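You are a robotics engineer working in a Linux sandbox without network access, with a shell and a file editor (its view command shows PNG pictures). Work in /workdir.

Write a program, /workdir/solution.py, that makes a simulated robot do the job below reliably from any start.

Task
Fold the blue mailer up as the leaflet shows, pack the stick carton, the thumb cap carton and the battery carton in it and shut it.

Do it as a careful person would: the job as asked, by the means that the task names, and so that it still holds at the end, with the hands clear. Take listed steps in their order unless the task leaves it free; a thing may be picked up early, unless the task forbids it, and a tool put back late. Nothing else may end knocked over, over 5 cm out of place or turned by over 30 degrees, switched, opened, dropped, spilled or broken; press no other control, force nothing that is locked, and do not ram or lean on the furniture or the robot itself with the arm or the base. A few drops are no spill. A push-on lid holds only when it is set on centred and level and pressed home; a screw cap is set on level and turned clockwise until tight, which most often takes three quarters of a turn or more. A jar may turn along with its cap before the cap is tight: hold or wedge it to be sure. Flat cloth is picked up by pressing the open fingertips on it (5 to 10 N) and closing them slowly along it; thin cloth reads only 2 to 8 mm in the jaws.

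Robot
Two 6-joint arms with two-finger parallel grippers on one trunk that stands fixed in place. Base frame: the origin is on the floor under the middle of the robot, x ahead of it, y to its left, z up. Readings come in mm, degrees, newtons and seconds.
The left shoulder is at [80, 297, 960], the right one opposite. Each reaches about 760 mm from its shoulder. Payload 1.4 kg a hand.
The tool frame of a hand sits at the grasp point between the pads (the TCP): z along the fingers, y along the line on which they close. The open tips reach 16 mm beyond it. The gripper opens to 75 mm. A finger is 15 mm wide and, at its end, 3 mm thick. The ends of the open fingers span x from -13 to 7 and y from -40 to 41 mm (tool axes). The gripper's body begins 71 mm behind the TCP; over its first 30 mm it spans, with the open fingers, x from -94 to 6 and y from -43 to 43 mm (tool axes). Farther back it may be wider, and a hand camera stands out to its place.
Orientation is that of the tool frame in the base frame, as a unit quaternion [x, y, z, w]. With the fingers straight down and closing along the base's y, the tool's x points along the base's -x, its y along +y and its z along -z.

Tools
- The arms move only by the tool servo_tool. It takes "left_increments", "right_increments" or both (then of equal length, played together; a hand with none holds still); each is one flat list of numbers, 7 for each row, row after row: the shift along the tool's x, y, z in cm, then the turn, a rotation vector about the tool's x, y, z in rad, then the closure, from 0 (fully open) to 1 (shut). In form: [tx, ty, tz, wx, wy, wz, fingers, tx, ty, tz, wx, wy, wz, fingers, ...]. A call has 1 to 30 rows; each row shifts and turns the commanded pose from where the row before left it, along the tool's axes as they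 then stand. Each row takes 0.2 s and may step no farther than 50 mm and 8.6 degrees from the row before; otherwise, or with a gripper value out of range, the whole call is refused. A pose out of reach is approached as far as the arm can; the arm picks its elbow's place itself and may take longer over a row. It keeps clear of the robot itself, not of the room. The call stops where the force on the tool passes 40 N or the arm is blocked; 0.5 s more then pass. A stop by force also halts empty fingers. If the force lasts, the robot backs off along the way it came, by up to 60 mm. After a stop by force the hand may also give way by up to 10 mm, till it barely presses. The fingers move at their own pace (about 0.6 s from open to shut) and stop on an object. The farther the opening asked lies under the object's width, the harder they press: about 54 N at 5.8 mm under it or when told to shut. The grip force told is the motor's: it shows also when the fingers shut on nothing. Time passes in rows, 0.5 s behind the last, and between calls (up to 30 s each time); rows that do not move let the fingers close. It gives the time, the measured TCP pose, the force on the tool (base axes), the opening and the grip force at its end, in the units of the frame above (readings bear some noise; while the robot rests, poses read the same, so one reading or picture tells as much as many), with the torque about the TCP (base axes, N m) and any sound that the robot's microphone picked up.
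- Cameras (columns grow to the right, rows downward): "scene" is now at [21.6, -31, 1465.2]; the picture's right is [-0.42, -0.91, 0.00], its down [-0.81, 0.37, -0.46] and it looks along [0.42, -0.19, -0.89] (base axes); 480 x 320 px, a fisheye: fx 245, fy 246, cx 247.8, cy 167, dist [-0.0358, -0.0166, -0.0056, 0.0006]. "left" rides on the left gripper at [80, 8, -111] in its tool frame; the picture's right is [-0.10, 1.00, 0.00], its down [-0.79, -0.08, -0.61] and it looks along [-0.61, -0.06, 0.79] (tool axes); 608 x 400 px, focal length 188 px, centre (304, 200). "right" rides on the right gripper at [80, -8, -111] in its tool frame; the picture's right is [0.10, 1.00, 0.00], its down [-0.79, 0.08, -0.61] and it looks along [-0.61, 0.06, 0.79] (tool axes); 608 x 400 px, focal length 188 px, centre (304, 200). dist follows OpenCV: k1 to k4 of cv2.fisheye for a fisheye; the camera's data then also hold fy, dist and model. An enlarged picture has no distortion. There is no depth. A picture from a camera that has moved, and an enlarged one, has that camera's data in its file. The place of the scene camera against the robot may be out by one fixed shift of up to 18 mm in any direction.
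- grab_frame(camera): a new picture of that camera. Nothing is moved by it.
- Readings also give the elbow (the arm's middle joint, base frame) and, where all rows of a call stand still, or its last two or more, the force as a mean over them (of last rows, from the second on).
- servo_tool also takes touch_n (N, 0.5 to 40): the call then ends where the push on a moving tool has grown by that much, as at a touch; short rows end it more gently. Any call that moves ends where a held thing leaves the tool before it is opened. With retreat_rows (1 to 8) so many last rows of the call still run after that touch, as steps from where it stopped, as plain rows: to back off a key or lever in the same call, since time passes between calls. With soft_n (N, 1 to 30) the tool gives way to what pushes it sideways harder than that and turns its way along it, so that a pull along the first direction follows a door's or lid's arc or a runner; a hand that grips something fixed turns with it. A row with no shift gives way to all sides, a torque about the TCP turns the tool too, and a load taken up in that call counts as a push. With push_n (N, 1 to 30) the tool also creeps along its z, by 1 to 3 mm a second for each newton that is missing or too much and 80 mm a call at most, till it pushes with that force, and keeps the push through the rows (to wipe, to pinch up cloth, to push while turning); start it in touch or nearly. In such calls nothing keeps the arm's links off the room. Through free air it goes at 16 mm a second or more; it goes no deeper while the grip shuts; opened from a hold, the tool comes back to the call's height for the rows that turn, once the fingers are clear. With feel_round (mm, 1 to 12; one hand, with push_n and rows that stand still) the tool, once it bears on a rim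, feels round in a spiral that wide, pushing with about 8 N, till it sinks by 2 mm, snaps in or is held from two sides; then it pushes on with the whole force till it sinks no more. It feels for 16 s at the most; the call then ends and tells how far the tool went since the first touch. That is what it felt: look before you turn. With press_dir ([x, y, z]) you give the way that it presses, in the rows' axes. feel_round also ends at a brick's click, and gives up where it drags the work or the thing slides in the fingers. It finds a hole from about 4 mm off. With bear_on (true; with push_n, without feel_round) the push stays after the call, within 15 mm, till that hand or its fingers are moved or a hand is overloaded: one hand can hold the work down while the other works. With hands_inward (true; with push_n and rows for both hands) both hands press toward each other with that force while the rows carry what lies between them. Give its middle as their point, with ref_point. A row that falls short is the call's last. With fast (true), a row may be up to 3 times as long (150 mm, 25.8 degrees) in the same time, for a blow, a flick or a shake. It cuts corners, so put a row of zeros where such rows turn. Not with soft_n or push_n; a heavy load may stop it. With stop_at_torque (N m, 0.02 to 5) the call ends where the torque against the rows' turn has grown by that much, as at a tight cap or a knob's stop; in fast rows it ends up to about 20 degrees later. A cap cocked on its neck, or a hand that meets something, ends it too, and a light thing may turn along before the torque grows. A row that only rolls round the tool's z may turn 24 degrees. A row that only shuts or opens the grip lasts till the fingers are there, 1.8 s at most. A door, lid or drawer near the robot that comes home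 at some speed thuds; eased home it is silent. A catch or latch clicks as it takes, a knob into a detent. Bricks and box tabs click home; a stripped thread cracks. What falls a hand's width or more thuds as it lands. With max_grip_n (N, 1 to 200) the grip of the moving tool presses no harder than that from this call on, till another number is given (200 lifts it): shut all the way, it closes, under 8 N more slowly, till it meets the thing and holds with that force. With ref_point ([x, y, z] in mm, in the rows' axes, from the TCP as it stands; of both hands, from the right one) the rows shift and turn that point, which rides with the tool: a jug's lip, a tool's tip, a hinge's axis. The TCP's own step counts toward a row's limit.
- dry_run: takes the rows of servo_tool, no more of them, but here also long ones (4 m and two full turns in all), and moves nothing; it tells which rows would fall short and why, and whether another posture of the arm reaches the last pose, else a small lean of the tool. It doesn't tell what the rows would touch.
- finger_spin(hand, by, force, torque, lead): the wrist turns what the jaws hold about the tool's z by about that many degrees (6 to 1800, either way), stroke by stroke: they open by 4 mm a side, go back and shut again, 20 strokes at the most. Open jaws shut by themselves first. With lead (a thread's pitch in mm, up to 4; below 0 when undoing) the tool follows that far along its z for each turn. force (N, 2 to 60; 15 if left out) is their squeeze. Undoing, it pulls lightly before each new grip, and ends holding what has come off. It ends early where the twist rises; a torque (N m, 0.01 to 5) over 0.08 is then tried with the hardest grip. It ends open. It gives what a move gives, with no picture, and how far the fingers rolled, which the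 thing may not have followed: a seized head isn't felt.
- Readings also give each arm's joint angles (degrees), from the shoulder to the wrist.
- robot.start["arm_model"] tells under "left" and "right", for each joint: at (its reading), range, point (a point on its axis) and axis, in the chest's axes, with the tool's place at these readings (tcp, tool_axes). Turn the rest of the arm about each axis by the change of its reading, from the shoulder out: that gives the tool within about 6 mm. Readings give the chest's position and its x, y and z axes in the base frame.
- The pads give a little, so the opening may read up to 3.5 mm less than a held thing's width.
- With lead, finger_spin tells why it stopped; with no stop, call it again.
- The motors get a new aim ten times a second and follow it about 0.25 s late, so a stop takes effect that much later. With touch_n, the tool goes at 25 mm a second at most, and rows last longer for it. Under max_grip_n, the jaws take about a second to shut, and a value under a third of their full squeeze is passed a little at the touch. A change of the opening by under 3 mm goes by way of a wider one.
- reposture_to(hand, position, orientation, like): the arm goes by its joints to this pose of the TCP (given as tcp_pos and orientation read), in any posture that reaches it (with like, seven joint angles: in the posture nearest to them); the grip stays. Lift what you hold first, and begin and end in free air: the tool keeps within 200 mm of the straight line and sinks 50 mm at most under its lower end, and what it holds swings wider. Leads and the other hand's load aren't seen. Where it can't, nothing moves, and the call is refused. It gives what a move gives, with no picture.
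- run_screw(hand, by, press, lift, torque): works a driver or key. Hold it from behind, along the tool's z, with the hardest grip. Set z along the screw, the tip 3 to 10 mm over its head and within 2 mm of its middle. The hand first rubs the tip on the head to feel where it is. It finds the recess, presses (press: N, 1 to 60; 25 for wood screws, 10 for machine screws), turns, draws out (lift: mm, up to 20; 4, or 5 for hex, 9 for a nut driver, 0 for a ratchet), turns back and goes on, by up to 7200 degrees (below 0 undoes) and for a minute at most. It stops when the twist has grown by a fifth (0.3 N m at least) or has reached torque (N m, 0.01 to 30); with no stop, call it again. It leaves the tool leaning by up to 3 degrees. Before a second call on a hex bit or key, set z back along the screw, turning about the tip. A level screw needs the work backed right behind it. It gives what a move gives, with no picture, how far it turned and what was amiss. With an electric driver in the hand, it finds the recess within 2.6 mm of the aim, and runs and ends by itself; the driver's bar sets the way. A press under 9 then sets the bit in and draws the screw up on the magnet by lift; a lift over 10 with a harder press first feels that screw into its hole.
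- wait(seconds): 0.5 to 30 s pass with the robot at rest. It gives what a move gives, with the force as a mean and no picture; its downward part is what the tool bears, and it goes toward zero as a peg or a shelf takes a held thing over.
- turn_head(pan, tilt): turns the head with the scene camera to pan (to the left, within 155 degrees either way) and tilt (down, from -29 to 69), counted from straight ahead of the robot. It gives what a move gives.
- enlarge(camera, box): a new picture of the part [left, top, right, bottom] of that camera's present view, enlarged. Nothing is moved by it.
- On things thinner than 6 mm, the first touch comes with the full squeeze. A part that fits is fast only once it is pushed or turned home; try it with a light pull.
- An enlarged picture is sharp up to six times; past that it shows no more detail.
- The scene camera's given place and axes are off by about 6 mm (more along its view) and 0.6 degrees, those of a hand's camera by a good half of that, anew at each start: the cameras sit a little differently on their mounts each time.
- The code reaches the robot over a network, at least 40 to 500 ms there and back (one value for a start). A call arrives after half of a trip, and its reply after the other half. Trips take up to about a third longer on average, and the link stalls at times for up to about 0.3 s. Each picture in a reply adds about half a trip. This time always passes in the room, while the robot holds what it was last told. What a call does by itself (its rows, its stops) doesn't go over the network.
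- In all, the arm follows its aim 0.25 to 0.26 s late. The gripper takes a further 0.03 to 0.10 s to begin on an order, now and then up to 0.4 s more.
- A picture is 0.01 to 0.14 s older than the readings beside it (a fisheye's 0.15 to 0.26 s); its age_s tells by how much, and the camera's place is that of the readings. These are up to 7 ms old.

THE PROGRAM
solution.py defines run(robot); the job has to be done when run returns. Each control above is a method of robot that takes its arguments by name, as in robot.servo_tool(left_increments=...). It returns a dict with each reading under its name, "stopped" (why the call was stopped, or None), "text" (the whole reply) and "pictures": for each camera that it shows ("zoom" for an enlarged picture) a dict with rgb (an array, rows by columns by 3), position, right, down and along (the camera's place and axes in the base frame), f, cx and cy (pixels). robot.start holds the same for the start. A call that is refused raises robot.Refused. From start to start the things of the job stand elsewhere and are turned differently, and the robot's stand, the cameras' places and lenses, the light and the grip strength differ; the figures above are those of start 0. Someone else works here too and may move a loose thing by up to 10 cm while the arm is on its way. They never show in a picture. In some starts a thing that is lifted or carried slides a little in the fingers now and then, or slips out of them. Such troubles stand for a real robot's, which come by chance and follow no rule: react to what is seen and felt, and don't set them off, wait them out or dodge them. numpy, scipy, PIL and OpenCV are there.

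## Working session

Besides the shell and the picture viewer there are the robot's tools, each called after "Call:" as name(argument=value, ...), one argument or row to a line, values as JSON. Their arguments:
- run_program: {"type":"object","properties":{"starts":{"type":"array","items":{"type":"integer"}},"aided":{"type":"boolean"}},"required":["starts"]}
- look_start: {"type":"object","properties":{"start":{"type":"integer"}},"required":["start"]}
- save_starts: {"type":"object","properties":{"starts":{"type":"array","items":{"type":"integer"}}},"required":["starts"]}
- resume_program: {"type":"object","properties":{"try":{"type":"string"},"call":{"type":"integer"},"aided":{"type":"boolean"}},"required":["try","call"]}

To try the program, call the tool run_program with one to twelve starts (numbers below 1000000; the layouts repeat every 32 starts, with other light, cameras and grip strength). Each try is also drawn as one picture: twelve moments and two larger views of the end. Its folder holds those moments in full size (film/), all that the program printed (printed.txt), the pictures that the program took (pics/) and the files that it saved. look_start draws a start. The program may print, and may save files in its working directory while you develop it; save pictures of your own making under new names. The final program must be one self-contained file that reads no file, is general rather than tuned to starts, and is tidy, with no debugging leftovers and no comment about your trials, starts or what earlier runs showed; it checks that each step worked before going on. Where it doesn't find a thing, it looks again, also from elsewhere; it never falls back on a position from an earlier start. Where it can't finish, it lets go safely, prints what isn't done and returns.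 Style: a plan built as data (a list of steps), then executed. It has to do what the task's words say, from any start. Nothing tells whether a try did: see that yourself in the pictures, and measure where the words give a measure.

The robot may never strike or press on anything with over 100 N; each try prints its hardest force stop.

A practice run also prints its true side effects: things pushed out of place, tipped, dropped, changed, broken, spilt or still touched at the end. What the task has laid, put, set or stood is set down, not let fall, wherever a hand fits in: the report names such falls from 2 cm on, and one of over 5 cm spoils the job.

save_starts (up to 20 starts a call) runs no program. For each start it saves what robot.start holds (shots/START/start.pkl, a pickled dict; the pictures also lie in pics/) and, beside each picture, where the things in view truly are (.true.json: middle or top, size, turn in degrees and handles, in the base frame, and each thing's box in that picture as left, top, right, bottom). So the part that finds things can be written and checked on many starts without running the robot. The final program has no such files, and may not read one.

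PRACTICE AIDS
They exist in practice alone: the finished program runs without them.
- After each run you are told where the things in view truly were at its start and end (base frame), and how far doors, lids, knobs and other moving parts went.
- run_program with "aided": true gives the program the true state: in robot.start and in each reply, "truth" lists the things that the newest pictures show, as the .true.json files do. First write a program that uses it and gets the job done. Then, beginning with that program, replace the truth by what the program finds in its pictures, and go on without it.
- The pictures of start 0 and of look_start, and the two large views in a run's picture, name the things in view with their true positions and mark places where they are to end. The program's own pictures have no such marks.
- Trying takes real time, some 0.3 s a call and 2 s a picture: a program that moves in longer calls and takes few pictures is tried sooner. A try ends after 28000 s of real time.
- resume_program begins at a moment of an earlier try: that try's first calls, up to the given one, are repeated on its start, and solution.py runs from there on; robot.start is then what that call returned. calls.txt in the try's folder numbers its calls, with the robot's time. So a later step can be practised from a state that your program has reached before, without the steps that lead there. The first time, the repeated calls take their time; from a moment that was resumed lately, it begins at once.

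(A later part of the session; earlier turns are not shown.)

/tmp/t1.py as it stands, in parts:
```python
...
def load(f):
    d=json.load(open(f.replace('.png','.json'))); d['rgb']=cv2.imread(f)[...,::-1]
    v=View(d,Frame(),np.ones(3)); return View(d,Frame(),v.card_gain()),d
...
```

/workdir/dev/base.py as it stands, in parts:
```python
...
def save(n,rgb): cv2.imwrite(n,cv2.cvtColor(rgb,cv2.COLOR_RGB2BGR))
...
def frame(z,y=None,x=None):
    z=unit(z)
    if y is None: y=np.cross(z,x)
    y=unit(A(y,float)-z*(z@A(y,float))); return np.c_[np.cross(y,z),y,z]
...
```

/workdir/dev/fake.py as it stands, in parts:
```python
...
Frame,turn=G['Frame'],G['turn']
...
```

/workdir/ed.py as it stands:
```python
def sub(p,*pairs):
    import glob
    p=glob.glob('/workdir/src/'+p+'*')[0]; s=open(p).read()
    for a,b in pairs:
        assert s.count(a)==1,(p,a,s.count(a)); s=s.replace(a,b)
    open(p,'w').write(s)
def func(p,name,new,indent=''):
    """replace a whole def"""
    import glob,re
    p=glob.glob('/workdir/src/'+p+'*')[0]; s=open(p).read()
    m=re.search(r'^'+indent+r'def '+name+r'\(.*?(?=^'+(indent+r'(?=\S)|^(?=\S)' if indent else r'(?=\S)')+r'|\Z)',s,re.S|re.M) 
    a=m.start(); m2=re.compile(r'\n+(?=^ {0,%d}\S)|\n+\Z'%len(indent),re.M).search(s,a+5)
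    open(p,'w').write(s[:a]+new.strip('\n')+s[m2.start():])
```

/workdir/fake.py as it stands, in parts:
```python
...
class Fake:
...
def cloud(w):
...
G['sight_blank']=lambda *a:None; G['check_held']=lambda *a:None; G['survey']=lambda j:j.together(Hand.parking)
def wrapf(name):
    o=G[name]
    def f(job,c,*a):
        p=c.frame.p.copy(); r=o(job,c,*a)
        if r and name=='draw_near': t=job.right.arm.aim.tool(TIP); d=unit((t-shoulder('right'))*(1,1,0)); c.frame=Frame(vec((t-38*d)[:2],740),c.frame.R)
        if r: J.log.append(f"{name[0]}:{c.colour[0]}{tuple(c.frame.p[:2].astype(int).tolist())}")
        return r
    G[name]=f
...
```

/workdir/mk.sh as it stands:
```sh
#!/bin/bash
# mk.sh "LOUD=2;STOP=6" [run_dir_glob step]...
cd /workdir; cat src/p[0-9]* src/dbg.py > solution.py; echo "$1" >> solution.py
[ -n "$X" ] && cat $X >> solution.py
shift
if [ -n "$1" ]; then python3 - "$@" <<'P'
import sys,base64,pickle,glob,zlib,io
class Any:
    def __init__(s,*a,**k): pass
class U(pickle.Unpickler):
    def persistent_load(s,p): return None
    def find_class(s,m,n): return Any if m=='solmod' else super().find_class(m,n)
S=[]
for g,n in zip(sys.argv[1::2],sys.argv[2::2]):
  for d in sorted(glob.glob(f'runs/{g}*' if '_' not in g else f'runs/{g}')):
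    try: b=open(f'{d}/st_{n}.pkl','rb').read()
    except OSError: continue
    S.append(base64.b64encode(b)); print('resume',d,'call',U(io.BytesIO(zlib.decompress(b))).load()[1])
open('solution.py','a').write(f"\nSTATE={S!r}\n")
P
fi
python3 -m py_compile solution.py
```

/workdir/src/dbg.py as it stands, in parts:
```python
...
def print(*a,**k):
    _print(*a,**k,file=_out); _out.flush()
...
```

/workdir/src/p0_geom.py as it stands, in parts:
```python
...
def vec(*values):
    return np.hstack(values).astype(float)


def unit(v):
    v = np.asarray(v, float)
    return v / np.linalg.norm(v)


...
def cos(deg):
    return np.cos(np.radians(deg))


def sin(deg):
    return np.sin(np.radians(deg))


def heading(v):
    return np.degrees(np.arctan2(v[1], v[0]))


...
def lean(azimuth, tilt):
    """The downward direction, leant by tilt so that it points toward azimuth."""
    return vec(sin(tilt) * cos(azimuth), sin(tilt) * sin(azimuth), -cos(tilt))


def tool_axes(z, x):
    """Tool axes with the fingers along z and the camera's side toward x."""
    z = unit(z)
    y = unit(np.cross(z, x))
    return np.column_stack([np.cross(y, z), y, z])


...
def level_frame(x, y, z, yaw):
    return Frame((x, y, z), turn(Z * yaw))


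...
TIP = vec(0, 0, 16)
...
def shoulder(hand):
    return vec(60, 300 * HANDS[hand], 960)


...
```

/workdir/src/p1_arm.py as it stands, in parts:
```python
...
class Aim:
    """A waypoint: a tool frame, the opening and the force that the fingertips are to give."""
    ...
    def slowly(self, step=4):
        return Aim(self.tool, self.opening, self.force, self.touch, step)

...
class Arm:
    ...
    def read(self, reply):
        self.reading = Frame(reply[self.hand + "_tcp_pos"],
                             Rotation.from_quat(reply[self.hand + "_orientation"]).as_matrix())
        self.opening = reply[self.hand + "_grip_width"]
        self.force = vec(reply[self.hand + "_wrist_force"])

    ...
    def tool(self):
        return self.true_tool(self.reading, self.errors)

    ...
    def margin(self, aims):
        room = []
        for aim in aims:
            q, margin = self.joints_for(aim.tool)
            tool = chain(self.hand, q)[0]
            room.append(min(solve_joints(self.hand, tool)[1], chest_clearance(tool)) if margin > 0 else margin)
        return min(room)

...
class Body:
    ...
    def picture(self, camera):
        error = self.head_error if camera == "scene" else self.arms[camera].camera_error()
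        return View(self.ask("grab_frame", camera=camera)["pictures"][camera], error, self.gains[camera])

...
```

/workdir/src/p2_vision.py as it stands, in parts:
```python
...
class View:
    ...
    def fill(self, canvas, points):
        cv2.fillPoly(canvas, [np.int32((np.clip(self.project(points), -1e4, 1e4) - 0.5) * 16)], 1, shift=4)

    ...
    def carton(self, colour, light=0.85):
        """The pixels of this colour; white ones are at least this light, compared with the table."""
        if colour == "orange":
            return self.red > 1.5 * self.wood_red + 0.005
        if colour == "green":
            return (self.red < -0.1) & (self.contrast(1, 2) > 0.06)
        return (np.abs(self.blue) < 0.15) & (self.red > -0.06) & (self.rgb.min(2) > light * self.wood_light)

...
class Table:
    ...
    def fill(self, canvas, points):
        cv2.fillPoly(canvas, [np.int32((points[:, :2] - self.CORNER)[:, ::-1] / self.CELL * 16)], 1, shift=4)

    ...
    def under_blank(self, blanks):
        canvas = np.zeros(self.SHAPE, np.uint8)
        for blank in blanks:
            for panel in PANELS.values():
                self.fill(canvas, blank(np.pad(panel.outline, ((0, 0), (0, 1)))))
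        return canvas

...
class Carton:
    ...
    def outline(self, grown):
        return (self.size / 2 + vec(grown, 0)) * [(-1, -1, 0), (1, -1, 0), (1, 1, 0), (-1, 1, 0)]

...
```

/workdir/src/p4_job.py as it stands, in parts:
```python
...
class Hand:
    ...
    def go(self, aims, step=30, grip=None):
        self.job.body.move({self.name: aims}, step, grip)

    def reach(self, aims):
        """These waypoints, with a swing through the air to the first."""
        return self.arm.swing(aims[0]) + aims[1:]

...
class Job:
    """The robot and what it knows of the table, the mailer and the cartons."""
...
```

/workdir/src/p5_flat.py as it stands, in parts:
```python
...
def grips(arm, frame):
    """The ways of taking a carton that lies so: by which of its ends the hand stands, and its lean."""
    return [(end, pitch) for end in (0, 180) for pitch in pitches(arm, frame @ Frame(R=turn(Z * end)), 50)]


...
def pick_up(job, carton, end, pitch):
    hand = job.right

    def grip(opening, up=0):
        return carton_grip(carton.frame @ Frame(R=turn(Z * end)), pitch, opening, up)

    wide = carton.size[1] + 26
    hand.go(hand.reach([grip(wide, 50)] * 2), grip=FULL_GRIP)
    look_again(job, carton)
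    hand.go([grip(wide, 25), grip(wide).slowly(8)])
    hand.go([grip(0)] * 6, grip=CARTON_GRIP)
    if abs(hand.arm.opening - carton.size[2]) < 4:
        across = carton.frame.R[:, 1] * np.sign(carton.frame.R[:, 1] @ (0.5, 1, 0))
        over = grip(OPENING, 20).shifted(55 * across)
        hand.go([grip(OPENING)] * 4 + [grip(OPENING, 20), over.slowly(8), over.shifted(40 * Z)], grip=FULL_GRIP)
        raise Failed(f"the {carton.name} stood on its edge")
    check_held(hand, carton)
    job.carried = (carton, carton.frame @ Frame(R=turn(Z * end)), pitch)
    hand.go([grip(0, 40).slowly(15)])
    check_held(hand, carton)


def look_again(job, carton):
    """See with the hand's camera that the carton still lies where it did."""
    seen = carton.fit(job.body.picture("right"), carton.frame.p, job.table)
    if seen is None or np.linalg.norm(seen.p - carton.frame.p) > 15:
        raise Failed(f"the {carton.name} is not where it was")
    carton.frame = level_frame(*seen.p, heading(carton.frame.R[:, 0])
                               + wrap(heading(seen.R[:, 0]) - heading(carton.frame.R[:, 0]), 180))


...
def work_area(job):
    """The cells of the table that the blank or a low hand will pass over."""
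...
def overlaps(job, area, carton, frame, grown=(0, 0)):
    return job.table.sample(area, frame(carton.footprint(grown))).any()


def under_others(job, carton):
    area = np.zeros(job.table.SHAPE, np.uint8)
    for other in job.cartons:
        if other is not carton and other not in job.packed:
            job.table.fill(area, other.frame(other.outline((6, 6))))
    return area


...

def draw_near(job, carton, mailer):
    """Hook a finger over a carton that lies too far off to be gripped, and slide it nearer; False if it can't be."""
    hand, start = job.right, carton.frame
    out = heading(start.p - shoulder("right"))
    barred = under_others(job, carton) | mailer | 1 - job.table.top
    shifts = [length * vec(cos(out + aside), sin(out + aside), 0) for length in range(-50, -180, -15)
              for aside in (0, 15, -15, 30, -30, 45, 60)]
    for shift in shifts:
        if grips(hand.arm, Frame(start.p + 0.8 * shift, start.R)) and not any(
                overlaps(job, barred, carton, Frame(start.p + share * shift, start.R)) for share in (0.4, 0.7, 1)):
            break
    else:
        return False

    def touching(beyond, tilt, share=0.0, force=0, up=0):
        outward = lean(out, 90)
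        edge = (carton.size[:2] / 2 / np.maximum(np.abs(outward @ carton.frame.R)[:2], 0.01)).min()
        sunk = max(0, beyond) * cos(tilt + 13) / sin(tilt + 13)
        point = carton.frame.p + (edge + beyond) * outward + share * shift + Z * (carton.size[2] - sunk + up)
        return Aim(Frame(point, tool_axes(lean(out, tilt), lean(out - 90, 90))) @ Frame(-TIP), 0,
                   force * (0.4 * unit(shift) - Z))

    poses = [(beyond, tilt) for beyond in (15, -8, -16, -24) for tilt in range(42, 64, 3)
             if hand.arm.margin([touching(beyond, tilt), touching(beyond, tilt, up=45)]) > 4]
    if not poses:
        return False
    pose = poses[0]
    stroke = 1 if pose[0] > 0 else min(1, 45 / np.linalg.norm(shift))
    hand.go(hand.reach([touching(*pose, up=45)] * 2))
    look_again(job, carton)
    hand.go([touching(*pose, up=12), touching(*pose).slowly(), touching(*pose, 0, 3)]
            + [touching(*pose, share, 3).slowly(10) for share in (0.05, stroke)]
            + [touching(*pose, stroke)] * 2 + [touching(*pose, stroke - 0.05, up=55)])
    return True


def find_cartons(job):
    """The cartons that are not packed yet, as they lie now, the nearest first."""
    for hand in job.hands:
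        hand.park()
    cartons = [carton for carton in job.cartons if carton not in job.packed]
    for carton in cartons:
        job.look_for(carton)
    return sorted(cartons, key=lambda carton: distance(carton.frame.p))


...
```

```bash
cd /workdir && ls shots/18/pics; python3 - <<'P'
import json,glob
T={t['name']:t for f in glob.glob('/workdir/shots/18/pics/*.true.json') for t in json.load(open(f))['things']}
for n,t in T.items():
    if 'now' not in t: print(n,t.get('centre') or t.get('top'),t.get('size'),t.get('yaw'))
P
cat > x11.py <<'P'
import sys; sys.argv=['x','99:99']
exec(open('fake.py').read().split("args=[a for")[0])
F=Fake(18); J=F.job=Job(F); a=J.right.arm
for name,xd in (('cam side',-90),('cam up',0),('cam down',180)):
  for tilt in (45,55,62,68,74,80,85):
    best=0
    for r in range(600,800,2):
        xdir=lean(xd,90) if abs(xd)==90 else (Z if xd==0 else -Z)
        aim=Aim(Frame(vec(60+r,-300,752),tool_axes(lean(0,tilt),xdir))@Frame(-TIP))
        if a.margin([aim])>3: best=r; low=aim.tool(cloud(0))[:,2].min(); lowo=aim.tool(cloud(60))[:,2].min()
    print(name,tilt,best,round(low-740) if best else '',round(lowo-740) if best else '')
P
python3 x11.py; python3 -c "
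from PIL import Image
im=Image.open('/workdir/shots/18/pics/000_scene.png'); im.resize((960,640),Image.LANCZOS).save('/tmp/m.png')"
```

```text
000_left.json
000_left.png
000_left.true.json
000_right.json
000_right.png
000_right.true.json
000_scene.json
000_scene.png
000_scene.true.json
blue mailer [490.0, 212.0, 741.0] [176.0, 103.0, 3.0] -76.0
stick carton [467.0, -56.0, 748.0] [62.0, 36.0, 17.0] -40.0
blue mailer inside [494.0, 213.0, 743.0] [132.0, 76.0] -76.0
thumb cap carton [732.0, 42.0, 748.0] [52.0, 40.0, 16.0] 150.0
battery carton [740.0, -56.0, 748.0] [56.0, 36.0, 16.0] 154.0
cam side 45 708 10 -11
cam side 55 734 10 -15
cam side 62 746 1 -17
cam side 68 752 -6 -19
cam side 74 754 -13 -21
cam side 80 752 -20 -30
cam side 85 748 -26 -38
cam up 45 0  
cam up 55 0  
cam up 62 0  
cam up 68 0  
cam up 74 0  
cam up 80 0  
cam up 85 0  
cam down 45 678 7 7
cam down 55 712 -3 -3
cam down 62 732 -23 -23
cam down 68 744 -39 -39
cam down 74 754 -55 -55
cam down 80 760 -70 -70
cam down 85 760 -82 -82
```

View /tmp/m.png

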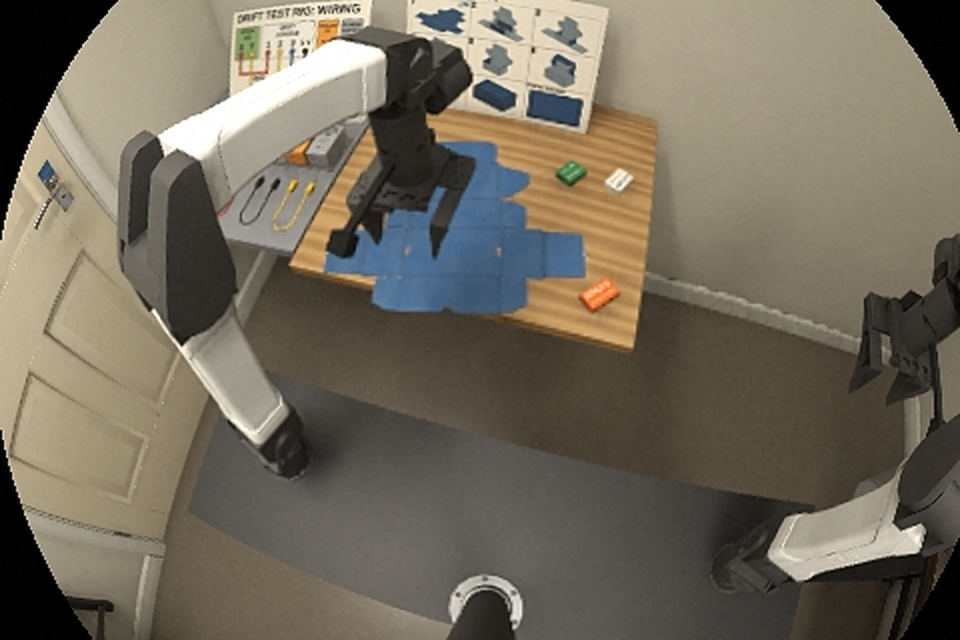

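```bash
cd /workdir && python3 - <<'P'
from ed import *
func('p5','draw_near','''
def draw_near(job, carton, mailer):
    """Slide a carton that lies too far off to be gripped nearer, by a finger behind it or on it; False if it can't be."""
    right, left, start = job.right, job.left, carton.frame
    out = heading(start.p - shoulder("right"))
    barred = under_others(job, carton) | mailer | 1 - job.table.top
    shifts = [length * vec(cos(out + aside), sin(out + aside), 0) for length in range(-50, -180, -15)
              for aside in (0, 15, -15, 30, -30, 45, 60)]
    for shift in shifts:
        if grips(right.arm, Frame(start.p + 0.8 * shift, start.R)) and not any(
                overlaps(job, barred, carton, Frame(start.p + share * shift, start.R)) for share in (0.4, 0.7, 1)):
            break
    else:
        return False

    def touching(hand, beyond, tilt, share=0.0, force=0, up=0):
        azimuth = heading(start.p - shoulder(hand.name))
        outward, R = lean(azimuth, 90), tool_axes(lean(azimuth, tilt), lean(azimuth - 90 * hand.side, 90))
        edge = (carton.size[:2] / 2 / np.maximum(np.abs(outward @ carton.frame.R)[:2], 0.01)).min()
        sunk = max(0, beyond) * cos(tilt + 13) / sin(tilt + 13)
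        point = carton.frame.p + (edge + beyond) * outward + share * shift + Z * (carton.size[2] - sunk + up)
        return Aim(Frame(point, R) @ Frame(-TIP), 0, force * (0.4 * unit(shift) - Z))

    spots = ((right, 15), (right, -14), (right, -22), (left, -20), (left, -28), (right, -30))
    poses = [(hand, beyond, tilt) for hand, beyond in spots for tilt in range(42, 64, 3)
             if hand.arm.margin([touching(hand, beyond, tilt), touching(hand, beyond, tilt, up=45)]) > 4]
    if not poses:
        return False
    hand, beyond, _ = pose = poses[0]
    stroke = 1 if beyond > 0 else min(1, 55 / np.linalg.norm(shift))
    hand.go(hand.reach([touching(*pose, up=45)] * 2))
    look_again(job, hand, carton)
    hand.go([touching(*pose, up=12), touching(*pose).slowly(), touching(*pose, 0, 3)]
            + [touching(*pose, share, 3).slowly(10) for share in (0.05, stroke)]
            + [touching(*pose, stroke)] * 2 + [touching(*pose, stroke - 0.05, up=55)])
    return True
''')
sub('p5',('    look_again(job, carton)\n','    look_again(job, hand, carton)\n'),('def look_again(job, carton):','def look_again(job, hand, carton):'),('job.body.picture("right"), carton.frame.p','job.body.picture(hand.name), carton.frame.p'))
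s=open('fake.py').read()
s=s.replace("""t=job.right.arm.aim.tool(TIP); d=unit((t-shoulder('right'))*(1,1,0)); c.frame=Frame(vec((t-38*d)[:2],740),c.frame.R)""",
"""
            h=min(job.hands,key=lambda h:h.arm.aim.tool.p[2]); c.frame=Frame(vec((p+h.arm.aim.tool(TIP)-FIRSTP[0])[:2],740),c.frame.R); J.log.append(h.name[0])""").replace("if r and name=='draw_near': \n","if r and name=='draw_near':\n")
s=s.replace("def wrapf(name):","FIRSTP=[0]\nG['look_again']=lambda j,h,c:FIRSTP.__setitem__(0,h.arm.aim.tool(TIP))\ndef wrapf(name):")
open('fake.py','w').write(s)
P
python3 fake.py 18 -a; python3 fake.py 0 4 9 10 13 17 23 2 27 0:3
```

```text
18 FAILED clear the cartons away there is no room for the cartons
18 6 raise the front wall 96 arms=16 [8, 8]raise_front
18 FAILED pack the third carton the thumb cap carton is out of reach
18 23 fold the tuck flap 139 rm=2 [107. 117. 242.] q[ 15.  53.  28.  83.  47. -70.] arms=11 [8, 19]fold_tuck
18 c:o(586, -94) | | r d:w(692, -59) r d:w(634, -81)
0 c:o(518, -224) c:w(512, -164) |
4 c:o(514, -168) r d:g(571, -75) c:g(580, -168) r d:w(612, 12) c:w(646, -168) |
9 c:o(514, -168) c:w(586, -168) r d:g(580, -7) c:g(628, -96) |
10 c:o(650, -76) c:w(512, -88) r d:g(566, 23) c:g(578, -88) |
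13 c:g(512, -156) c:w(578, -156) r d:o(439, -18) c:o(620, -84) |
17 c:w(514, -108) r d:o(582, 5) c:o(586, -108) |
23 c:w(514, -260) |
2 c:o(518, -254) |
27 c:o(516, -100) c:g(672, -88) |
```

```bash
cd /workdir && cat > x12.py <<'P'
import sys; sys.argv=['x','18','0:1']
exec(open('fake.py').read())
J.work_area=work_area(J); c=J.cartons[1]; start=c.frame; out=heading(start.p-shoulder('right'))
blank=J.table.under_blank([J.box])
J.cartons[0].frame=level_frame(586,-94,740,180)
for length in range(-50,-200,-15):
    row=[]
    for aside in (0,15,-15,30,-30,45,60):
        shift=length*vec(cos(out+aside),sin(out+aside),0)
        row.append(('G' if grips(J.right.arm,Frame(start.p+0.8*shift,start.R)) else '-')+''.join(k if any(overlaps(J,a,c,Frame(start.p+s*shift,start.R)) for s in(.4,.7,1)) else '.' for k,a in(('o',under_others(J,c)),('m',blank))))
    print(length,*row)
im=np.dstack([J.work_area*120,blank*200,J.table.top*100]).astype(np.uint8)
for k in J.cartons: 
    a=np.zeros(J.table.SHAPE,np.uint8); J.table.fill(a,k.frame(k.outline((0,0)))); im[a>0]=255
cv2.imwrite('/tmp/m.png',cv2.resize(im[::-1,::-1],None,fx=3,fy=3,interpolation=0))
P
python3 x12.py
```

```text
18
-50 -.. -.. -.. -o. -.. -o. -o.
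-65 -.. -.. -.. -o. -.. -o. -o.
-80 -.. -.. -.. -o. -.. -o. -o.
-95 -.. -.. -.. -o. -.. -o. -o.
-110 -.. -.. -.. -o. -.. -o. -o.
-125 -.. -.. -.m -o. -.m -o. -o.
-140 -.m -o. -.m -o. -.m -o. -o.
-155 -.m -o. -.m -o. -.m -o. -o.
-170 -.m -o. -.m -o. -.m -o. -o.
-185 -om -o. -.m -o. -.m -o. -o.
```

View /tmp/m.png

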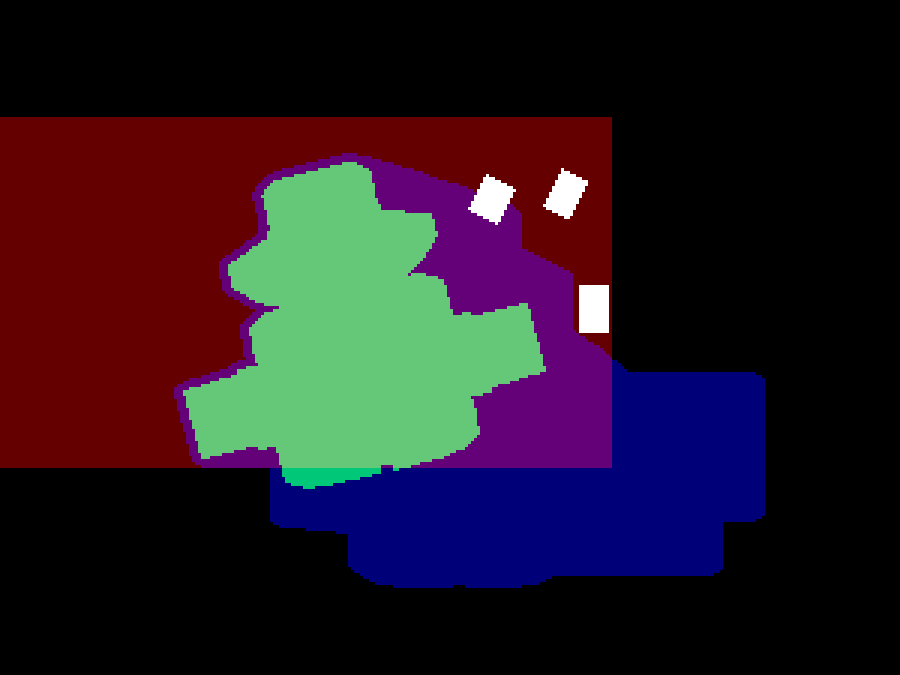

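```bash
cd /workdir && cp src/p5_flat.py keep/p5_leftdraw.py && python3 - <<'P'
from ed import *
import re
old=open('keep/src_106/p5_flat.py').read()
d=old[old.index('def draw_near'):old.index('def find_cartons')]
func('p5','draw_near',d.replace('range(-50, -180, -15)','range(-50, -240, -15)'))
sub('p5',('    look_again(job, hand, carton)\n','    look_again(job, carton)\n'),('def look_again(job, hand, carton):','def look_again(job, carton):'),('job.body.picture(hand.name), carton.frame.p','job.body.picture("right"), carton.frame.p'))
P
sed -i "s/G\['look_again'\]=lambda j,h,c:FIRSTP.__setitem__(0,h.arm/G['look_again']=lambda j,c:FIRSTP.__setitem__(0,j.right.arm/" fake.py
diff keep/src_106/p5_flat.py src/p5_flat.py | grep -c . ; python3 fake.py 21 2 17 23 24 26 30 15 19 4 | cut -c1-200; rm -rf keep/src_107; cp -r src keep/src_107; ./mk.sh "LOUD=2"
```

```text
79
21 c:w(620, -162) c:g(512, -174) c:o(614, -90) | |
2 c:o(518, -254) | |
17 c:w(514, -108) r d:o(582, 5) c:o(586, -108) | |
23 c:w(514, -260) | | r d:g(618, -160)
24 | |
26 c:o(514, -202) c:w(586, -202) c:g(556, -130) | |
30 c:o(514, -116) c:w(586, -116) c:g(652, -116) | |
15 c:o(518, -212) c:g(512, -140) | |
19 c:o(518, -304) c:g(590, -304) | |
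4 c:o(514, -168) r d:g(571, -75) c:g(580, -168) r d:w(612, 12) c:w(646, -168) | |
```

Call:
run_program(
  starts=[111,83,68,103,104,94,117,122,125,127,105,112],
  aided=true,
)

```text
start 111: the program ran to its end; ended at 1052 s after 379 calls; force stops 1, the hardest at 40 N; side effects: none; picture: runs/107_start111/film.png
truly, at the start (base frame, mm): blue mailer middle [458.0, 152.0, 741.0], turned -105.0 degrees; stick carton middle [353.0, -136.0, 748.0], turned 69.0 degrees; blue mailer inside top [462.0, 151.0, 743.0], turned -105.0 degrees; thumb cap carton middle [496.0, -109.0, 748.0], turned -141.0 degrees; battery carton middle [601.0, -137.0, 748.0], turned 60.0 degrees; blue mailer right front ear middle [347.0, 70.0, 741.0], turned to -0.0 degrees (shut 90.0, open 0.0); blue mailer front wall middle [374.0, 175.0, 741.0], turned to 0.0 degrees (shut 90.0, open 0.0); blue mailer right outer wall middle [425.0, 33.0, 741.0], turned to -0.0 degrees (shut 90.0, open 0.0); blue mailer right wall top middle [415.0, -5.0, 741.0], turned to -0.0 degrees (shut 90.0, open 0.0); blue mailer right inner wall middle [406.0, -42.0, 741.0], turned to -0.0 degrees (shut 90.0, open 0.0); blue mailer left front ear middle [403.0, 278.0, 741.0], turned to -0.0 degrees (shut 90.0, open 0.0); blue mailer right back ear middle [512.0, 26.0, 741.0], turned to 0.0 degrees (shut 90.0, open 0.0); blue mailer back wall middle [542.0, 130.0, 741.0], turned to -0.0 degrees (shut 90.0, open 0.0); blue mailer left outer wall middle [490.0, 272.0, 741.0], turned to -0.0 degrees (shut 90.0, open 0.0); blue mailer left wall top middle [500.0, 310.0, 741.0], turned to -0.0 degrees (shut 90.0, open 0.0); blue mailer left back ear middle [568.0, 234.0, 741.0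], turned to 0.0 degrees (shut 90.0, open 0.0)
truly, at the end (base frame, mm): blue mailer middle [402.0, 18.0, 741.0], turned -89.0 degrees; blue mailer inside top [406.0, 18.0, 743.0], turned -89.0 degrees; thumb cap carton middle [395.0, -10.0, 751.0], turned 179.0 degrees; battery carton middle [396.0, 17.0, 768.0], turned 0.0 degrees; yellow lead middle [401.0, 474.0, 743.0]; yellow plug middle [473.0, 451.0, 746.0], turned -90.0 degrees; black lead middle [401.0, 568.0, 743.0]; yellow plug middle [473.0, 497.0, 746.0], turned -90.0 degrees; black plug middle [470.0, 545.0, 746.0], turned -90.0 degrees; black plug middle [470.0, 591.0, 746.0], turned -90.0 degrees; blue mailer left wall top middle [401.0, 103.0, 812.0], turned to 94.3 degrees (shut 90.0, open 0.0); red plug middle [473.0, 639.0, 746.0], turned -90.0 degrees; blue mailer left front ear middle [372.0, 103.0, 776.0], turned to 89.8 degrees (shut 90.0, open 0.0); blue mailer right wall top middle [402.0, -67.0, 813.0], turned to 83.2 degrees (shut 90.0, open 0.0); blue mailer left outer wall middle [401.0, 107.0, 777.0], turned to 89.6 degrees (shut 90.0, open 0.0); blue mailer left inner wall middle [401.0, 100.0, 777.0], turned to 85.1 degrees (shut 90.0, open 0.0)
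truly, parts that move: blue mailer right front ear turns from 90 (shut) to 0 (open) degrees: -0 at the start, -51.3 to 162.5 on the way, 89.5 at the end; blue mailer front wall turns from 90 (shut) to 0 (open) degrees: 0 at the start, -51.3 to 154.9 on the way, 89.3 at the end; blue mailer right outer wall turns from 90 (shut) to 0 (open) degrees: -0 at the start, -2.9 to 90.3 on the way, 89.6 at the end; blue mailer right wall top turns from 90 (shut) to 0 (open) degrees: -0 at the start, -1.4 to 99.2 on the way, 83.2 at the end; blue mailer right inner wall turns from 90 (shut) to 0 (open) degrees: -0 at the start, -1.4 to 110.1 on the way, 96.2 at the end; blue mailer left front ear turns from 90 (shut) to 0 (open) degrees: -0 at the start, -51.3 to 162.5 on the way, 89.8 at the end; blue mailer right back ear turns from 90 (shut) to 0 (open) degrees: 0 at the start, 0 to 142.2 on the way, 89.5 at the end; blue mailer back wall turns from 90 (shut) to 0 (open) degrees: -0 at the start, -0.1 to 139.4 on the way, 90.9 at the end
END

start 83: the program ran to its end; ended at 1062 s after 394 calls; force stops 0; side effects: none; picture: runs/107_start83/film.png
truly, at the start (base frame, mm): blue mailer middle [413.0, 85.0, 741.0], turned 85.0 degrees; stick carton middle [335.0, -257.0, 748.0], turned 106.0 degrees; blue mailer inside top [409.0, 85.0, 743.0], turned 85.0 degrees; thumb cap carton middle [460.0, -231.0, 748.0], turned 177.0 degrees; battery carton middle [562.0, -211.0, 748.0], turned -49.0 degrees; blue mailer lid middle [241.0, 100.0, 741.0], turned to -0.0 degrees (shut 90.0, open 0.0); blue mailer left lid wing middle [233.0, -2.0, 741.0], turned to 0.0 degrees (shut 90.0, open 0.0); blue mailer back wall middle [326.0, 93.0, 741.0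], turned to -0.0 degrees (shut 90.0, open 0.0); blue mailer left back ear middle [318.0, -15.0, 741.0], turned to 0.0 degrees (shut 90.0, open 0.0); blue mailer left inner wall middle [395.0, -115.0, 741.0], turned to -0.0 degrees (shut 90.0, open 0.0); blue mailer tuck flap middle [160.0, 108.0, 741.0], turned to -0.0 degrees (shut 90.0, open 0.0); blue mailer right lid wing middle [251.0, 203.0, 741.0], turned to 0.0 degrees (shut 90.0, open 0.0); blue mailer left wall top middle [399.0, -77.0, 741.0], turned to -0.0 degrees (shut 90.0, open 0.0); blue mailer right back ear middle [337.0, 200.0, 741.0], turned to 0.0 degrees (shut 90.0, open 0.0); blue mailer left outer wall middle [402.0, -39.0, 741.0], turned to -0.0 degrees (shut 90.0, open 0.0); blue mailer right outer wall middle [424.0, 209.0, 741.0], turned to -0.0 degrees (shut 90.0, open 0.0)
truly, at the end (base frame, mm): blue mailer middle [406.0, 17.0, 741.0], turned -91.0 degrees; blue mailer inside top [410.0, 17.0, 743.0], turned -91.0 degrees; yellow lead middle [351.0, 374.0, 743.0]; black lead middle [351.0, 468.0, 743.0]; yellow plug middle [423.0, 397.0, 746.0], turned -90.0 degrees; black plug middle [420.0, 445.0, 746.0], turned -90.0 degrees; yellow plug middle [423.0, 351.0, 746.0], turned -90.0 degrees; black plug middle [420.0, 491.0, 746.0], turned -90.0 degrees; red plug middle [423.0, 539.0, 746.0], turned -90.0 degrees; blue mailer left wall top middle [407.0, 103.0, 813.0], turned to 88.1 degrees (shut 90.0, open 0.0); blue mailer left front ear middle [378.0, 103.0, 776.0], turned to 89.9 degrees (shut 90.0, open 0.0); blue mailer left outer wall middle [407.0, 106.0, 777.0], turned to 89.6 degrees (shut 90.0, open 0.0); blue mailer left inner wall middle [407.0, 99.0, 778.0], turned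 to 91.3 degrees (shut 90.0, open 0.0); blue mailer right wall top middle [405.0, -68.0, 813.0], turned to 79.9 degrees (shut 90.0, open 0.0); blue mailer left lid wing middle [410.0, 91.0, 784.0], turned to 97.2 degrees (shut 90.0, open 0.0); blue mailer left back ear middle [435.0, 102.0, 775.0], turned to 89.5 degrees (shut 90.0, open 0.0)
truly, parts that move: blue mailer lid turns from 90 (shut) to 0 (open) degrees: -0 at the start, -35.5 to 92 on the way, 92 at the end; blue mailer left lid wing turns from 90 (shut) to 0 (open) degrees: 0 at the start, -0.8 to 165.7 on the way, 97.2 at the end; blue mailer back wall turns from 90 (shut) to 0 (open) degrees: -0 at the start, -0.1 to 139 on the way, 90.7 at the end; blue mailer left back ear turns from 90 (shut) to 0 (open) degrees: 0 at the start, -1.6 to 142.3 on the way, 89.5 at the end; blue mailer left inner wall turns from 90 (shut) to 0 (open) degrees: -0 at the start, -0 to 110.8 on the way, 91.3 at the end; blue mailer tuck flap turns from 90 (shut) to 0 (open) degrees: -0 at the start, -0 to 112.8 on the way, 87.6 at the end; blue mailer right lid wing turns from 90 (shut) to 0 (open) degrees: 0 at the start, 0 to 165.9 on the way, 96.2 at the end; blue mailer left wall top turns from 90 (shut) to 0 (open) degrees: -0 at the start, -0 to 90.7 on the way, 88.1 at the end
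END

start 68: the program ran to its end; ended at 1336 s after 466 calls; force stops 0; side effects: none; picture: runs/107_start68/film.png
truly, at the start (base frame, mm): blue mailer middle [454.0, 231.0, 741.0], turned -76.0 degrees; stick carton middle [505.0, -78.0, 748.0], turned 29.0 degrees; blue mailer inside top [458.0, 232.0, 743.0], turned -76.0 degrees; thumb cap carton middle [641.0, -45.0, 748.0], turned 89.0 degrees; battery carton middle [654.0, 36.0, 748.0], turned 28.0 degrees; blue mailer front wall middle [370.0, 210.0, 741.0], turned to 0.0 degrees (shut 90.0, open 0.0); blue mailer right front ear middle [398.0, 106.0, 741.0], turned to -0.0 degrees (shut 90.0, open 0.0); blue mailer left front ear middle [345.0, 315.0, 741.0], turned to -0.0 degrees (shut 90.0, open 0.0); blue mailer right outer wall middle [485.0, 111.0, 741.0], turned to -0.0 degrees (shut 90.0, open 0.0); blue mailer left outer wall middle [424.0, 352.0, 741.0], turned to -0.0 degrees (shut 90.0, open 0.0); blue mailer right wall top middle [495.0, 74.0, 741.0], turned to -0.0 degrees (shut 90.0, open 0.0); blue mailer left wall top middle [414.0, 389.0, 741.0], turned to -0.0 degrees (shut 90.0, open 0.0); blue mailer right inner wall middle [504.0, 37.0, 741.0], turned to -0.0 degrees (shut 90.0, open 0.0); blue mailer back wall middle [539.0, 253.0, 741.0], turned to -0.0 degrees (shut 90.0, open 0.0); blue mailer left inner wall middle [405.0, 426.0, 741.0], turned to -0.0 degrees (shut 90.0, open 0.0); blue mailer right back ear middle [564.0, 148.0, 741.0], turned to 0.0 degrees (shut 90.0, open 0.0)
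truly, at the end (base frame, mm): blue mailer middle [423.0, 30.0, 741.0], turned -82.0 degrees; stick carton middle [409.0, 58.0, 751.0], turned 9.0 degrees; blue mailer inside top [427.0, 30.0, 743.0], turned -82.0 degrees; thumb cap carton middle [421.0, 5.0, 751.0], turned 9.0 degrees; battery carton middle [430.0, 34.0, 768.0], turned 8.0 degrees; yellow lead middle [451.0, 524.0, 743.0]; black lead middle [451.0, 618.0, 743.0]; yellow plug middle [522.0, 501.0, 746.0], turned -90.0 degrees; blue mailer left wall top middle [411.0, 114.0, 812.0], turned to 94.1 degrees (shut 90.0, open 0.0); yellow plug middle [522.0, 547.0, 746.0], turned -90.0 degrees; blue mailer left lid wing middle [414.0, 103.0, 819.0], turned to 96.6 degrees (shut 90.0, open 0.0); blue mailer left front ear middle [383.0, 110.0, 775.0], turned to 89.5 degrees (shut 90.0, open 0.0); blue mailer left outer wall middle [410.0, 117.0, 777.0], turned to 89.6 degrees (shut 90.0, open 0.0); blue mailer left inner wall middle [411.0, 110.0, 777.0], turned to 85.3 degrees (shut 90.0, open 0.0); blue mailer right wall top middle [436.0, -54.0, 813.0], turned to 81.8 degrees (shut 90.0, open 0.0); blue mailer right front ear middle [408.0, -59.0, 775.0], turned to 89.5 degrees (shut 90.0, open 0.0)
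truly, parts that move: blue mailer front wall turns from 90 (shut) to 0 (open) degrees: 0 at the start, -49.1 to 154.4 on the way, 90.3 at the end; blue mailer right front ear turns from 90 (shut) to 0 (open) degrees: -0 at the start, -49.6 to 166.9 on the way, 89.5 at the end; blue mailer left front ear turns from 90 (shut) to 0 (open) degrees: -0 at the start, -49.6 to 162.2 on the way, 89.5 at the end; blue mailer right outer wall turns from 90 (shut) to 0 (open) degrees: -0 at the start, -2.8 to 90.3 on the way, 89.7 at the end; blue mailer left outer wall turns from 90 (shut) to 0 (open) degrees: -0 at the start, -3 to 90.4 on the way, 89.6 at the end; blue mailer right wall top turns from 90 (shut) to 0 (open) degrees: -0 at the start, -1.5 to 99.1 on the way, 81.8 at the end; blue mailer left wall top turns from 90 (shut) to 0 (open) degrees: -0 at the start, -0 to 94.7 on the way, 94.1 at the end; blue mailer right inner wall turns from 90 (shut) to 0 (open) degrees: -0 at the start, -1.5 to 110.5 on the way, 97.6 at the end
27 shut the lid a pose was out of reach

start 103: the program ran to its end; ended at 1001 s after 373 calls; force stops 0; side effects: none; picture: runs/107_start103/film.png
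truly, at the start (base frame, mm): blue mailer middle [468.0, 223.0, 741.0], turned -95.0 degrees; stick carton middle [353.0, -16.0, 748.0], turned -48.0 degrees; blue mailer inside top [472.0, 223.0, 743.0], turned -95.0 degrees; thumb cap carton middle [478.0, -85.0, 748.0], turned -127.0 degrees; battery carton middle [350.0, -105.0, 748.0], turned -60.0 degrees; blue mailer front wall middle [381.0, 231.0, 741.0], turned to 0.0 degrees (shut 90.0, open 0.0); blue mailer left front ear middle [392.0, 338.0, 741.0], turned to -0.0 degrees (shut 90.0, open 0.0); blue mailer right front ear middle [373.0, 123.0, 741.0], turned to -0.0 degrees (shut 90.0, open 0.0); blue mailer left outer wall middle [479.0, 347.0, 741.0], turned to -0.0 degrees (shut 90.0, open 0.0); blue mailer left wall top middle [482.0, 386.0, 741.0], turned to -0.0 degrees (shut 90.0, open 0.0); blue mailer right outer wall middle [457.0, 100.0, 741.0], turned to -0.0 degrees (shut 90.0, open 0.0); blue mailer left inner wall middle [485.0, 423.0, 741.0], turned to -0.0 degrees (shut 90.0, open 0.0); blue mailer back wall middle [555.0, 216.0, 741.0], turned to -0.0 degrees (shut 90.0, open 0.0); blue mailer right wall top middle [454.0, 61.0, 741.0], turned to -0.0 degrees (shut 90.0, open 0.0); blue mailer right inner wall middle [450.0, 23.0, 741.0], turned to -0.0 degrees (shut 90.0, open 0.0); blue mailer left back ear middle [562.0, 323.0, 741.0], turned to 0.0 degrees (shut 90.0, open 0.0)
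truly, at the end (base frame, mm): blue mailer middle [403.0, 9.0, 741.0], turned -89.0 degrees; stick carton middle [398.0, -19.0, 751.0], turned -180.0 degrees; blue mailer inside top [407.0, 9.0, 743.0], turned -89.0 degrees; thumb cap carton middle [407.0, 9.0, 768.0], turned -179.0 degrees; battery carton middle [396.0, 34.0, 751.0], turned -179.0 degrees; yellow lead middle [402.0, 524.0, 743.0]; yellow plug middle [473.0, 501.0, 746.0], turned -90.0 degrees; yellow plug middle [473.0, 547.0, 746.0], turned -90.0 degrees; black lead middle [401.0, 618.0, 743.0]; black plug middle [470.0, 595.0, 746.0], turned -90.0 degrees; blue mailer left wall top middle [402.0, 94.0, 813.0], turned to 89.2 degrees (shut 90.0, open 0.0); blue mailer left front ear middle [373.0, 94.0, 776.0], turned to 89.5 degrees (shut 90.0, open 0.0); blue mailer left outer wall middle [402.0, 98.0, 777.0], turned to 89.6 degrees (shut 90.0, open 0.0); blue mailer right wall top middle [405.0, -76.0, 813.0], turned to 85.6 degrees (shut 90.0, open 0.0); black plug middle [470.0, 641.0, 746.0], turned -90.0 degrees; blue mailer left inner wall middle [402.0, 91.0, 778.0], turned to 90.2 degrees (shut 90.0, open 0.0)
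truly, parts that move: blue mailer front wall turns from 90 (shut) to 0 (open) degrees: 0 at the start, -48.9 to 151.8 on the way, 89.2 at the end; blue mailer left front ear turns from 90 (shut) to 0 (open) degrees: -0 at the start, -40.3 to 163.2 on the way, 89.5 at the end; blue mailer right front ear turns from 90 (shut) to 0 (open) degrees: -0 at the start, -40.3 to 162.6 on the way, 89.5 at the end; blue mailer left outer wall turns from 90 (shut) to 0 (open) degrees: -0 at the start, -3 to 90.4 on the way, 89.6 at the end; blue mailer left wall top turns from 90 (shut) to 0 (open) degrees: -0 at the start, -0 to 90.8 on the way, 89.2 at the end; blue mailer right outer wall turns from 90 (shut) to 0 (open) degrees: -0 at the start, -2.7 to 90.3 on the way, 89.6 at the end; blue mailer left inner wall turns from 90 (shut) to 0 (open) degrees: -0 at the start, -0 to 109.9 on the way, 90.2 at the end; blue mailer back wall turns from 90 (shut) to 0 (open) degrees: -0 at the start, -0.1 to 139 on the way, 91 at the end
END

start 104: the program ran to its end; ended at 1015 s after 368 calls; force stops 0; side effects: none; picture: runs/107_start104/film.png
truly, at the start (base frame, mm): blue mailer middle [392.0, 201.0, 741.0], turned -75.0 degrees; stick carton middle [519.0, -66.0, 748.0], turned -132.0 degrees; blue mailer inside top [396.0, 202.0, 743.0], turned -75.0 degrees; thumb cap carton middle [406.0, -134.0, 748.0], turned -179.0 degrees; battery carton middle [323.0, -88.0, 748.0], turned 41.0 degrees; blue mailer left outer wall middle [360.0, 320.0, 741.0], turned to -0.0 degrees (shut 90.0, open 0.0); blue mailer front wall middle [308.0, 178.0, 741.0], turned to 0.0 degrees (shut 90.0, open 0.0); blue mailer left front ear middle [282.0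, 283.0, 741.0], turned to -0.0 degrees (shut 90.0, open 0.0); blue mailer back wall middle [476.0, 223.0, 741.0], turned to -0.0 degrees (shut 90.0, open 0.0); blue mailer left back ear middle [447.0, 327.0, 741.0], turned to 0.0 degrees (shut 90.0, open 0.0); blue mailer left wall top middle [350.0, 358.0, 741.0], turned to -0.0 degrees (shut 90.0, open 0.0); blue mailer left inner wall middle [340.0, 395.0, 741.0], turned to -0.0 degrees (shut 90.0, open 0.0); blue mailer right outer wall middle [424.0, 81.0, 741.0], turned to -0.0 degrees (shut 90.0, open 0.0); blue mailer right front ear middle [337.0, 75.0, 741.0], turned to -0.0 degrees (shut 90.0, open 0.0); blue mailer right back ear middle [503.0, 119.0, 741.0], turned to 0.0 degrees (shut 90.0, open 0.0); blue mailer left lid wing middle [531.0, 344.0, 741.0], turned to 0.0 degrees (shut 90.0, open 0.0)
truly, at the end (base frame, mm): blue mailer middle [404.0, 24.0, 741.0], turned -88.0 degrees; stick carton middle [410.0, 22.0, 767.0], turned -178.0 degrees; blue mailer inside top [408.0, 24.0, 743.0], turned -88.0 degrees; thumb cap carton middle [401.0, -6.0, 751.0], turned -178.0 degrees; yellow lead middle [351.0, 524.0, 743.0]; yellow plug middle [422.0, 501.0, 746.0], turned -90.0 degrees; yellow plug middle [422.0, 547.0, 746.0], turned -90.0 degrees; black lead middle [351.0, 618.0, 743.0]; black plug middle [420.0, 595.0, 746.0], turned -90.0 degrees; blue mailer left wall top middle [401.0, 109.0, 812.0], turned to 94.1 degrees (shut 90.0, open 0.0); black plug middle [420.0, 641.0, 746.0], turned -90.0 degrees; blue mailer left front ear middle [372.0, 108.0, 776.0], turned to 89.8 degrees (shut 90.0, open 0.0); blue mailer left outer wall middle [401.0, 112.0, 777.0], turned to 89.6 degrees (shut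 90.0, open 0.0); blue mailer left inner wall middle [401.0, 105.0, 777.0], turned to 85.3 degrees (shut 90.0, open 0.0); blue mailer left lid wing middle [404.0, 98.0, 784.0], turned to 96.1 degrees (shut 90.0, open 0.0); blue mailer left back ear middle [429.0, 110.0, 775.0], turned to 89.5 degrees (shut 90.0, open 0.0)
truly, parts that move: blue mailer left outer wall turns from 90 (shut) to 0 (open) degrees: -0 at the start, -2.9 to 90.4 on the way, 89.6 at the end; blue mailer front wall turns from 90 (shut) to 0 (open) degrees: 0 at the start, -49.8 to 159.1 on the way, 89.7 at the end; blue mailer left front ear turns from 90 (shut) to 0 (open) degrees: -0 at the start, -65.4 to 163 on the way, 89.8 at the end; blue mailer back wall turns from 90 (shut) to 0 (open) degrees: -0 at the start, -0 to 139.1 on the way, 90.6 at the end; blue mailer left back ear turns from 90 (shut) to 0 (open) degrees: 0 at the start, -1.9 to 144.8 on the way, 89.5 at the end; blue mailer left wall top turns from 90 (shut) to 0 (open) degrees: -0 at the start, -0 to 94.3 on the way, 94.1 at the end; blue mailer left inner wall turns from 90 (shut) to 0 (open) degrees: -0 at the start, -0 to 110.2 on the way, 85.3 at the end; blue mailer right outer wall turns from 90 (shut) to 0 (open) degrees: -0 at the start, -2.9 to 90.3 on the way, 89.7 at the end
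END

start 94: the program ran to its end; ended at 1103 s after 371 calls; force stops 0; side effects: none; picture: runs/107_start94/film.png
truly, at the start (base frame, mm): blue mailer middle [437.0, 244.0, 741.0], turned -99.0 degrees; stick carton middle [326.0, -33.0, 748.0], turned -120.0 degrees; blue mailer inside top [441.0, 244.0, 743.0], turned -99.0 degrees; thumb cap carton middle [558.0, -14.0, 748.0], turned -172.0 degrees; battery carton middle [427.0, -78.0, 748.0], turned 103.0 degrees; blue mailer front wall middle [351.0, 258.0, 741.0], turned to 0.0 degrees (shut 90.0, open 0.0); blue mailer right front ear middle [335.0, 152.0, 741.0], turned to -0.0 degrees (shut 90.0, open 0.0); blue mailer right outer wall middle [417.0, 122.0, 741.0], turned to -0.0 degrees (shut 90.0, open 0.0); blue mailer left front ear middle [370.0, 364.0, 741.0], turned to -0.0 degrees (shut 90.0, open 0.0); blue mailer right wall top middle [411.0, 83.0, 741.0], turned to -0.0 degrees (shut 90.0, open 0.0); blue mailer right inner wall middle [405.0, 46.0, 741.0], turned to -0.0 degrees (shut 90.0, open 0.0); blue mailer back wall middle [523.0, 230.0, 741.0], turned to -0.0 degrees (shut 90.0, open 0.0); blue mailer left outer wall middle [457.0, 367.0, 741.0], turned to -0.0 degrees (shut 90.0, open 0.0); blue mailer right back ear middle [504.0, 124.0, 741.0], turned to 0.0 degrees (shut 90.0, open 0.0); blue mailer left wall top middle [463.0, 405.0, 741.0], turned to -0.0 degrees (shut 90.0, open 0.0); blue mailer left back ear middle [538.0, 337.0, 741.0], turned to 0.0 degrees (shut 90.0, open 0.0)
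truly, at the end (base frame, mm): blue mailer middle [402.0, 20.0, 741.0], turned -90.0 degrees; stick carton middle [398.0, 49.0, 751.0], turned 180.0 degrees; blue mailer inside top [406.0, 20.0, 743.0], turned -90.0 degrees; thumb cap carton middle [415.0, 22.0, 768.0], turned 180.0 degrees; battery carton middle [397.0, -5.0, 751.0], turned -1.0 degrees; yellow lead middle [402.0, 574.0, 743.0]; yellow plug middle [473.0, 551.0, 746.0], turned -90.0 degrees; yellow plug middle [473.0, 597.0, 746.0], turned -90.0 degrees; black lead middle [401.0, 668.0, 743.0]; blue mailer left wall top middle [402.0, 105.0, 813.0], turned to 87.7 degrees (shut 90.0, open 0.0); blue mailer left front ear middle [373.0, 105.0, 776.0], turned to 90.0 degrees (shut 90.0, open 0.0); blue mailer right wall top middle [401.0, -66.0, 813.0], turned to 82.5 degrees (shut 90.0, open 0.0); black plug middle [470.0, 645.0, 746.0], turned -90.0 degrees; blue mailer left outer wall middle [402.0, 108.0, 777.0], turned to 89.6 degrees (shut 90.0, open 0.0); blue mailer left inner wall middle [402.0, 101.0, 778.0], turned to 91.7 degrees (shut 90.0, open 0.0); blue mailer right front ear middle [372.0, -65.0, 776.0], turned to 89.5 degrees (shut 90.0, open 0.0)
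truly, parts that move: blue mailer front wall turns from 90 (shut) to 0 (open) degrees: 0 at the start, -48 to 149.4 on the way, 89.2 at the end; blue mailer right front ear turns from 90 (shut) to 0 (open) degrees: -0 at the start, -31 to 159.4 on the way, 89.5 at the end; blue mailer right outer wall turns from 90 (shut) to 0 (open) degrees: -0 at the start, -2.7 to 90.3 on the way, 89.7 at the end; blue mailer left front ear turns from 90 (shut) to 0 (open) degrees: -0 at the start, -31 to 169.3 on the way, 90 at the end; blue mailer right wall top turns from 90 (shut) to 0 (open) degrees: -0 at the start, -1.6 to 98.8 on the way, 82.5 at the end; blue mailer right inner wall turns from 90 (shut) to 0 (open) degrees: -0 at the start, -1.6 to 110.3 on the way, 96.9 at the end; blue mailer back wall turns from 90 (shut) to 0 (open) degrees: -0 at the start, -0.1 to 138.7 on the way, 91 at the end; blue mailer left outer wall turns from 90 (shut) to 0 (open) degrees: -0 at the start, -3.2 to 90.4 on the way, 89.6 at the end
END

start 117: the program ran to its end; ended at 925 s after 335 calls; force stops 0; side effects: none; picture: runs/107_start117/film.png
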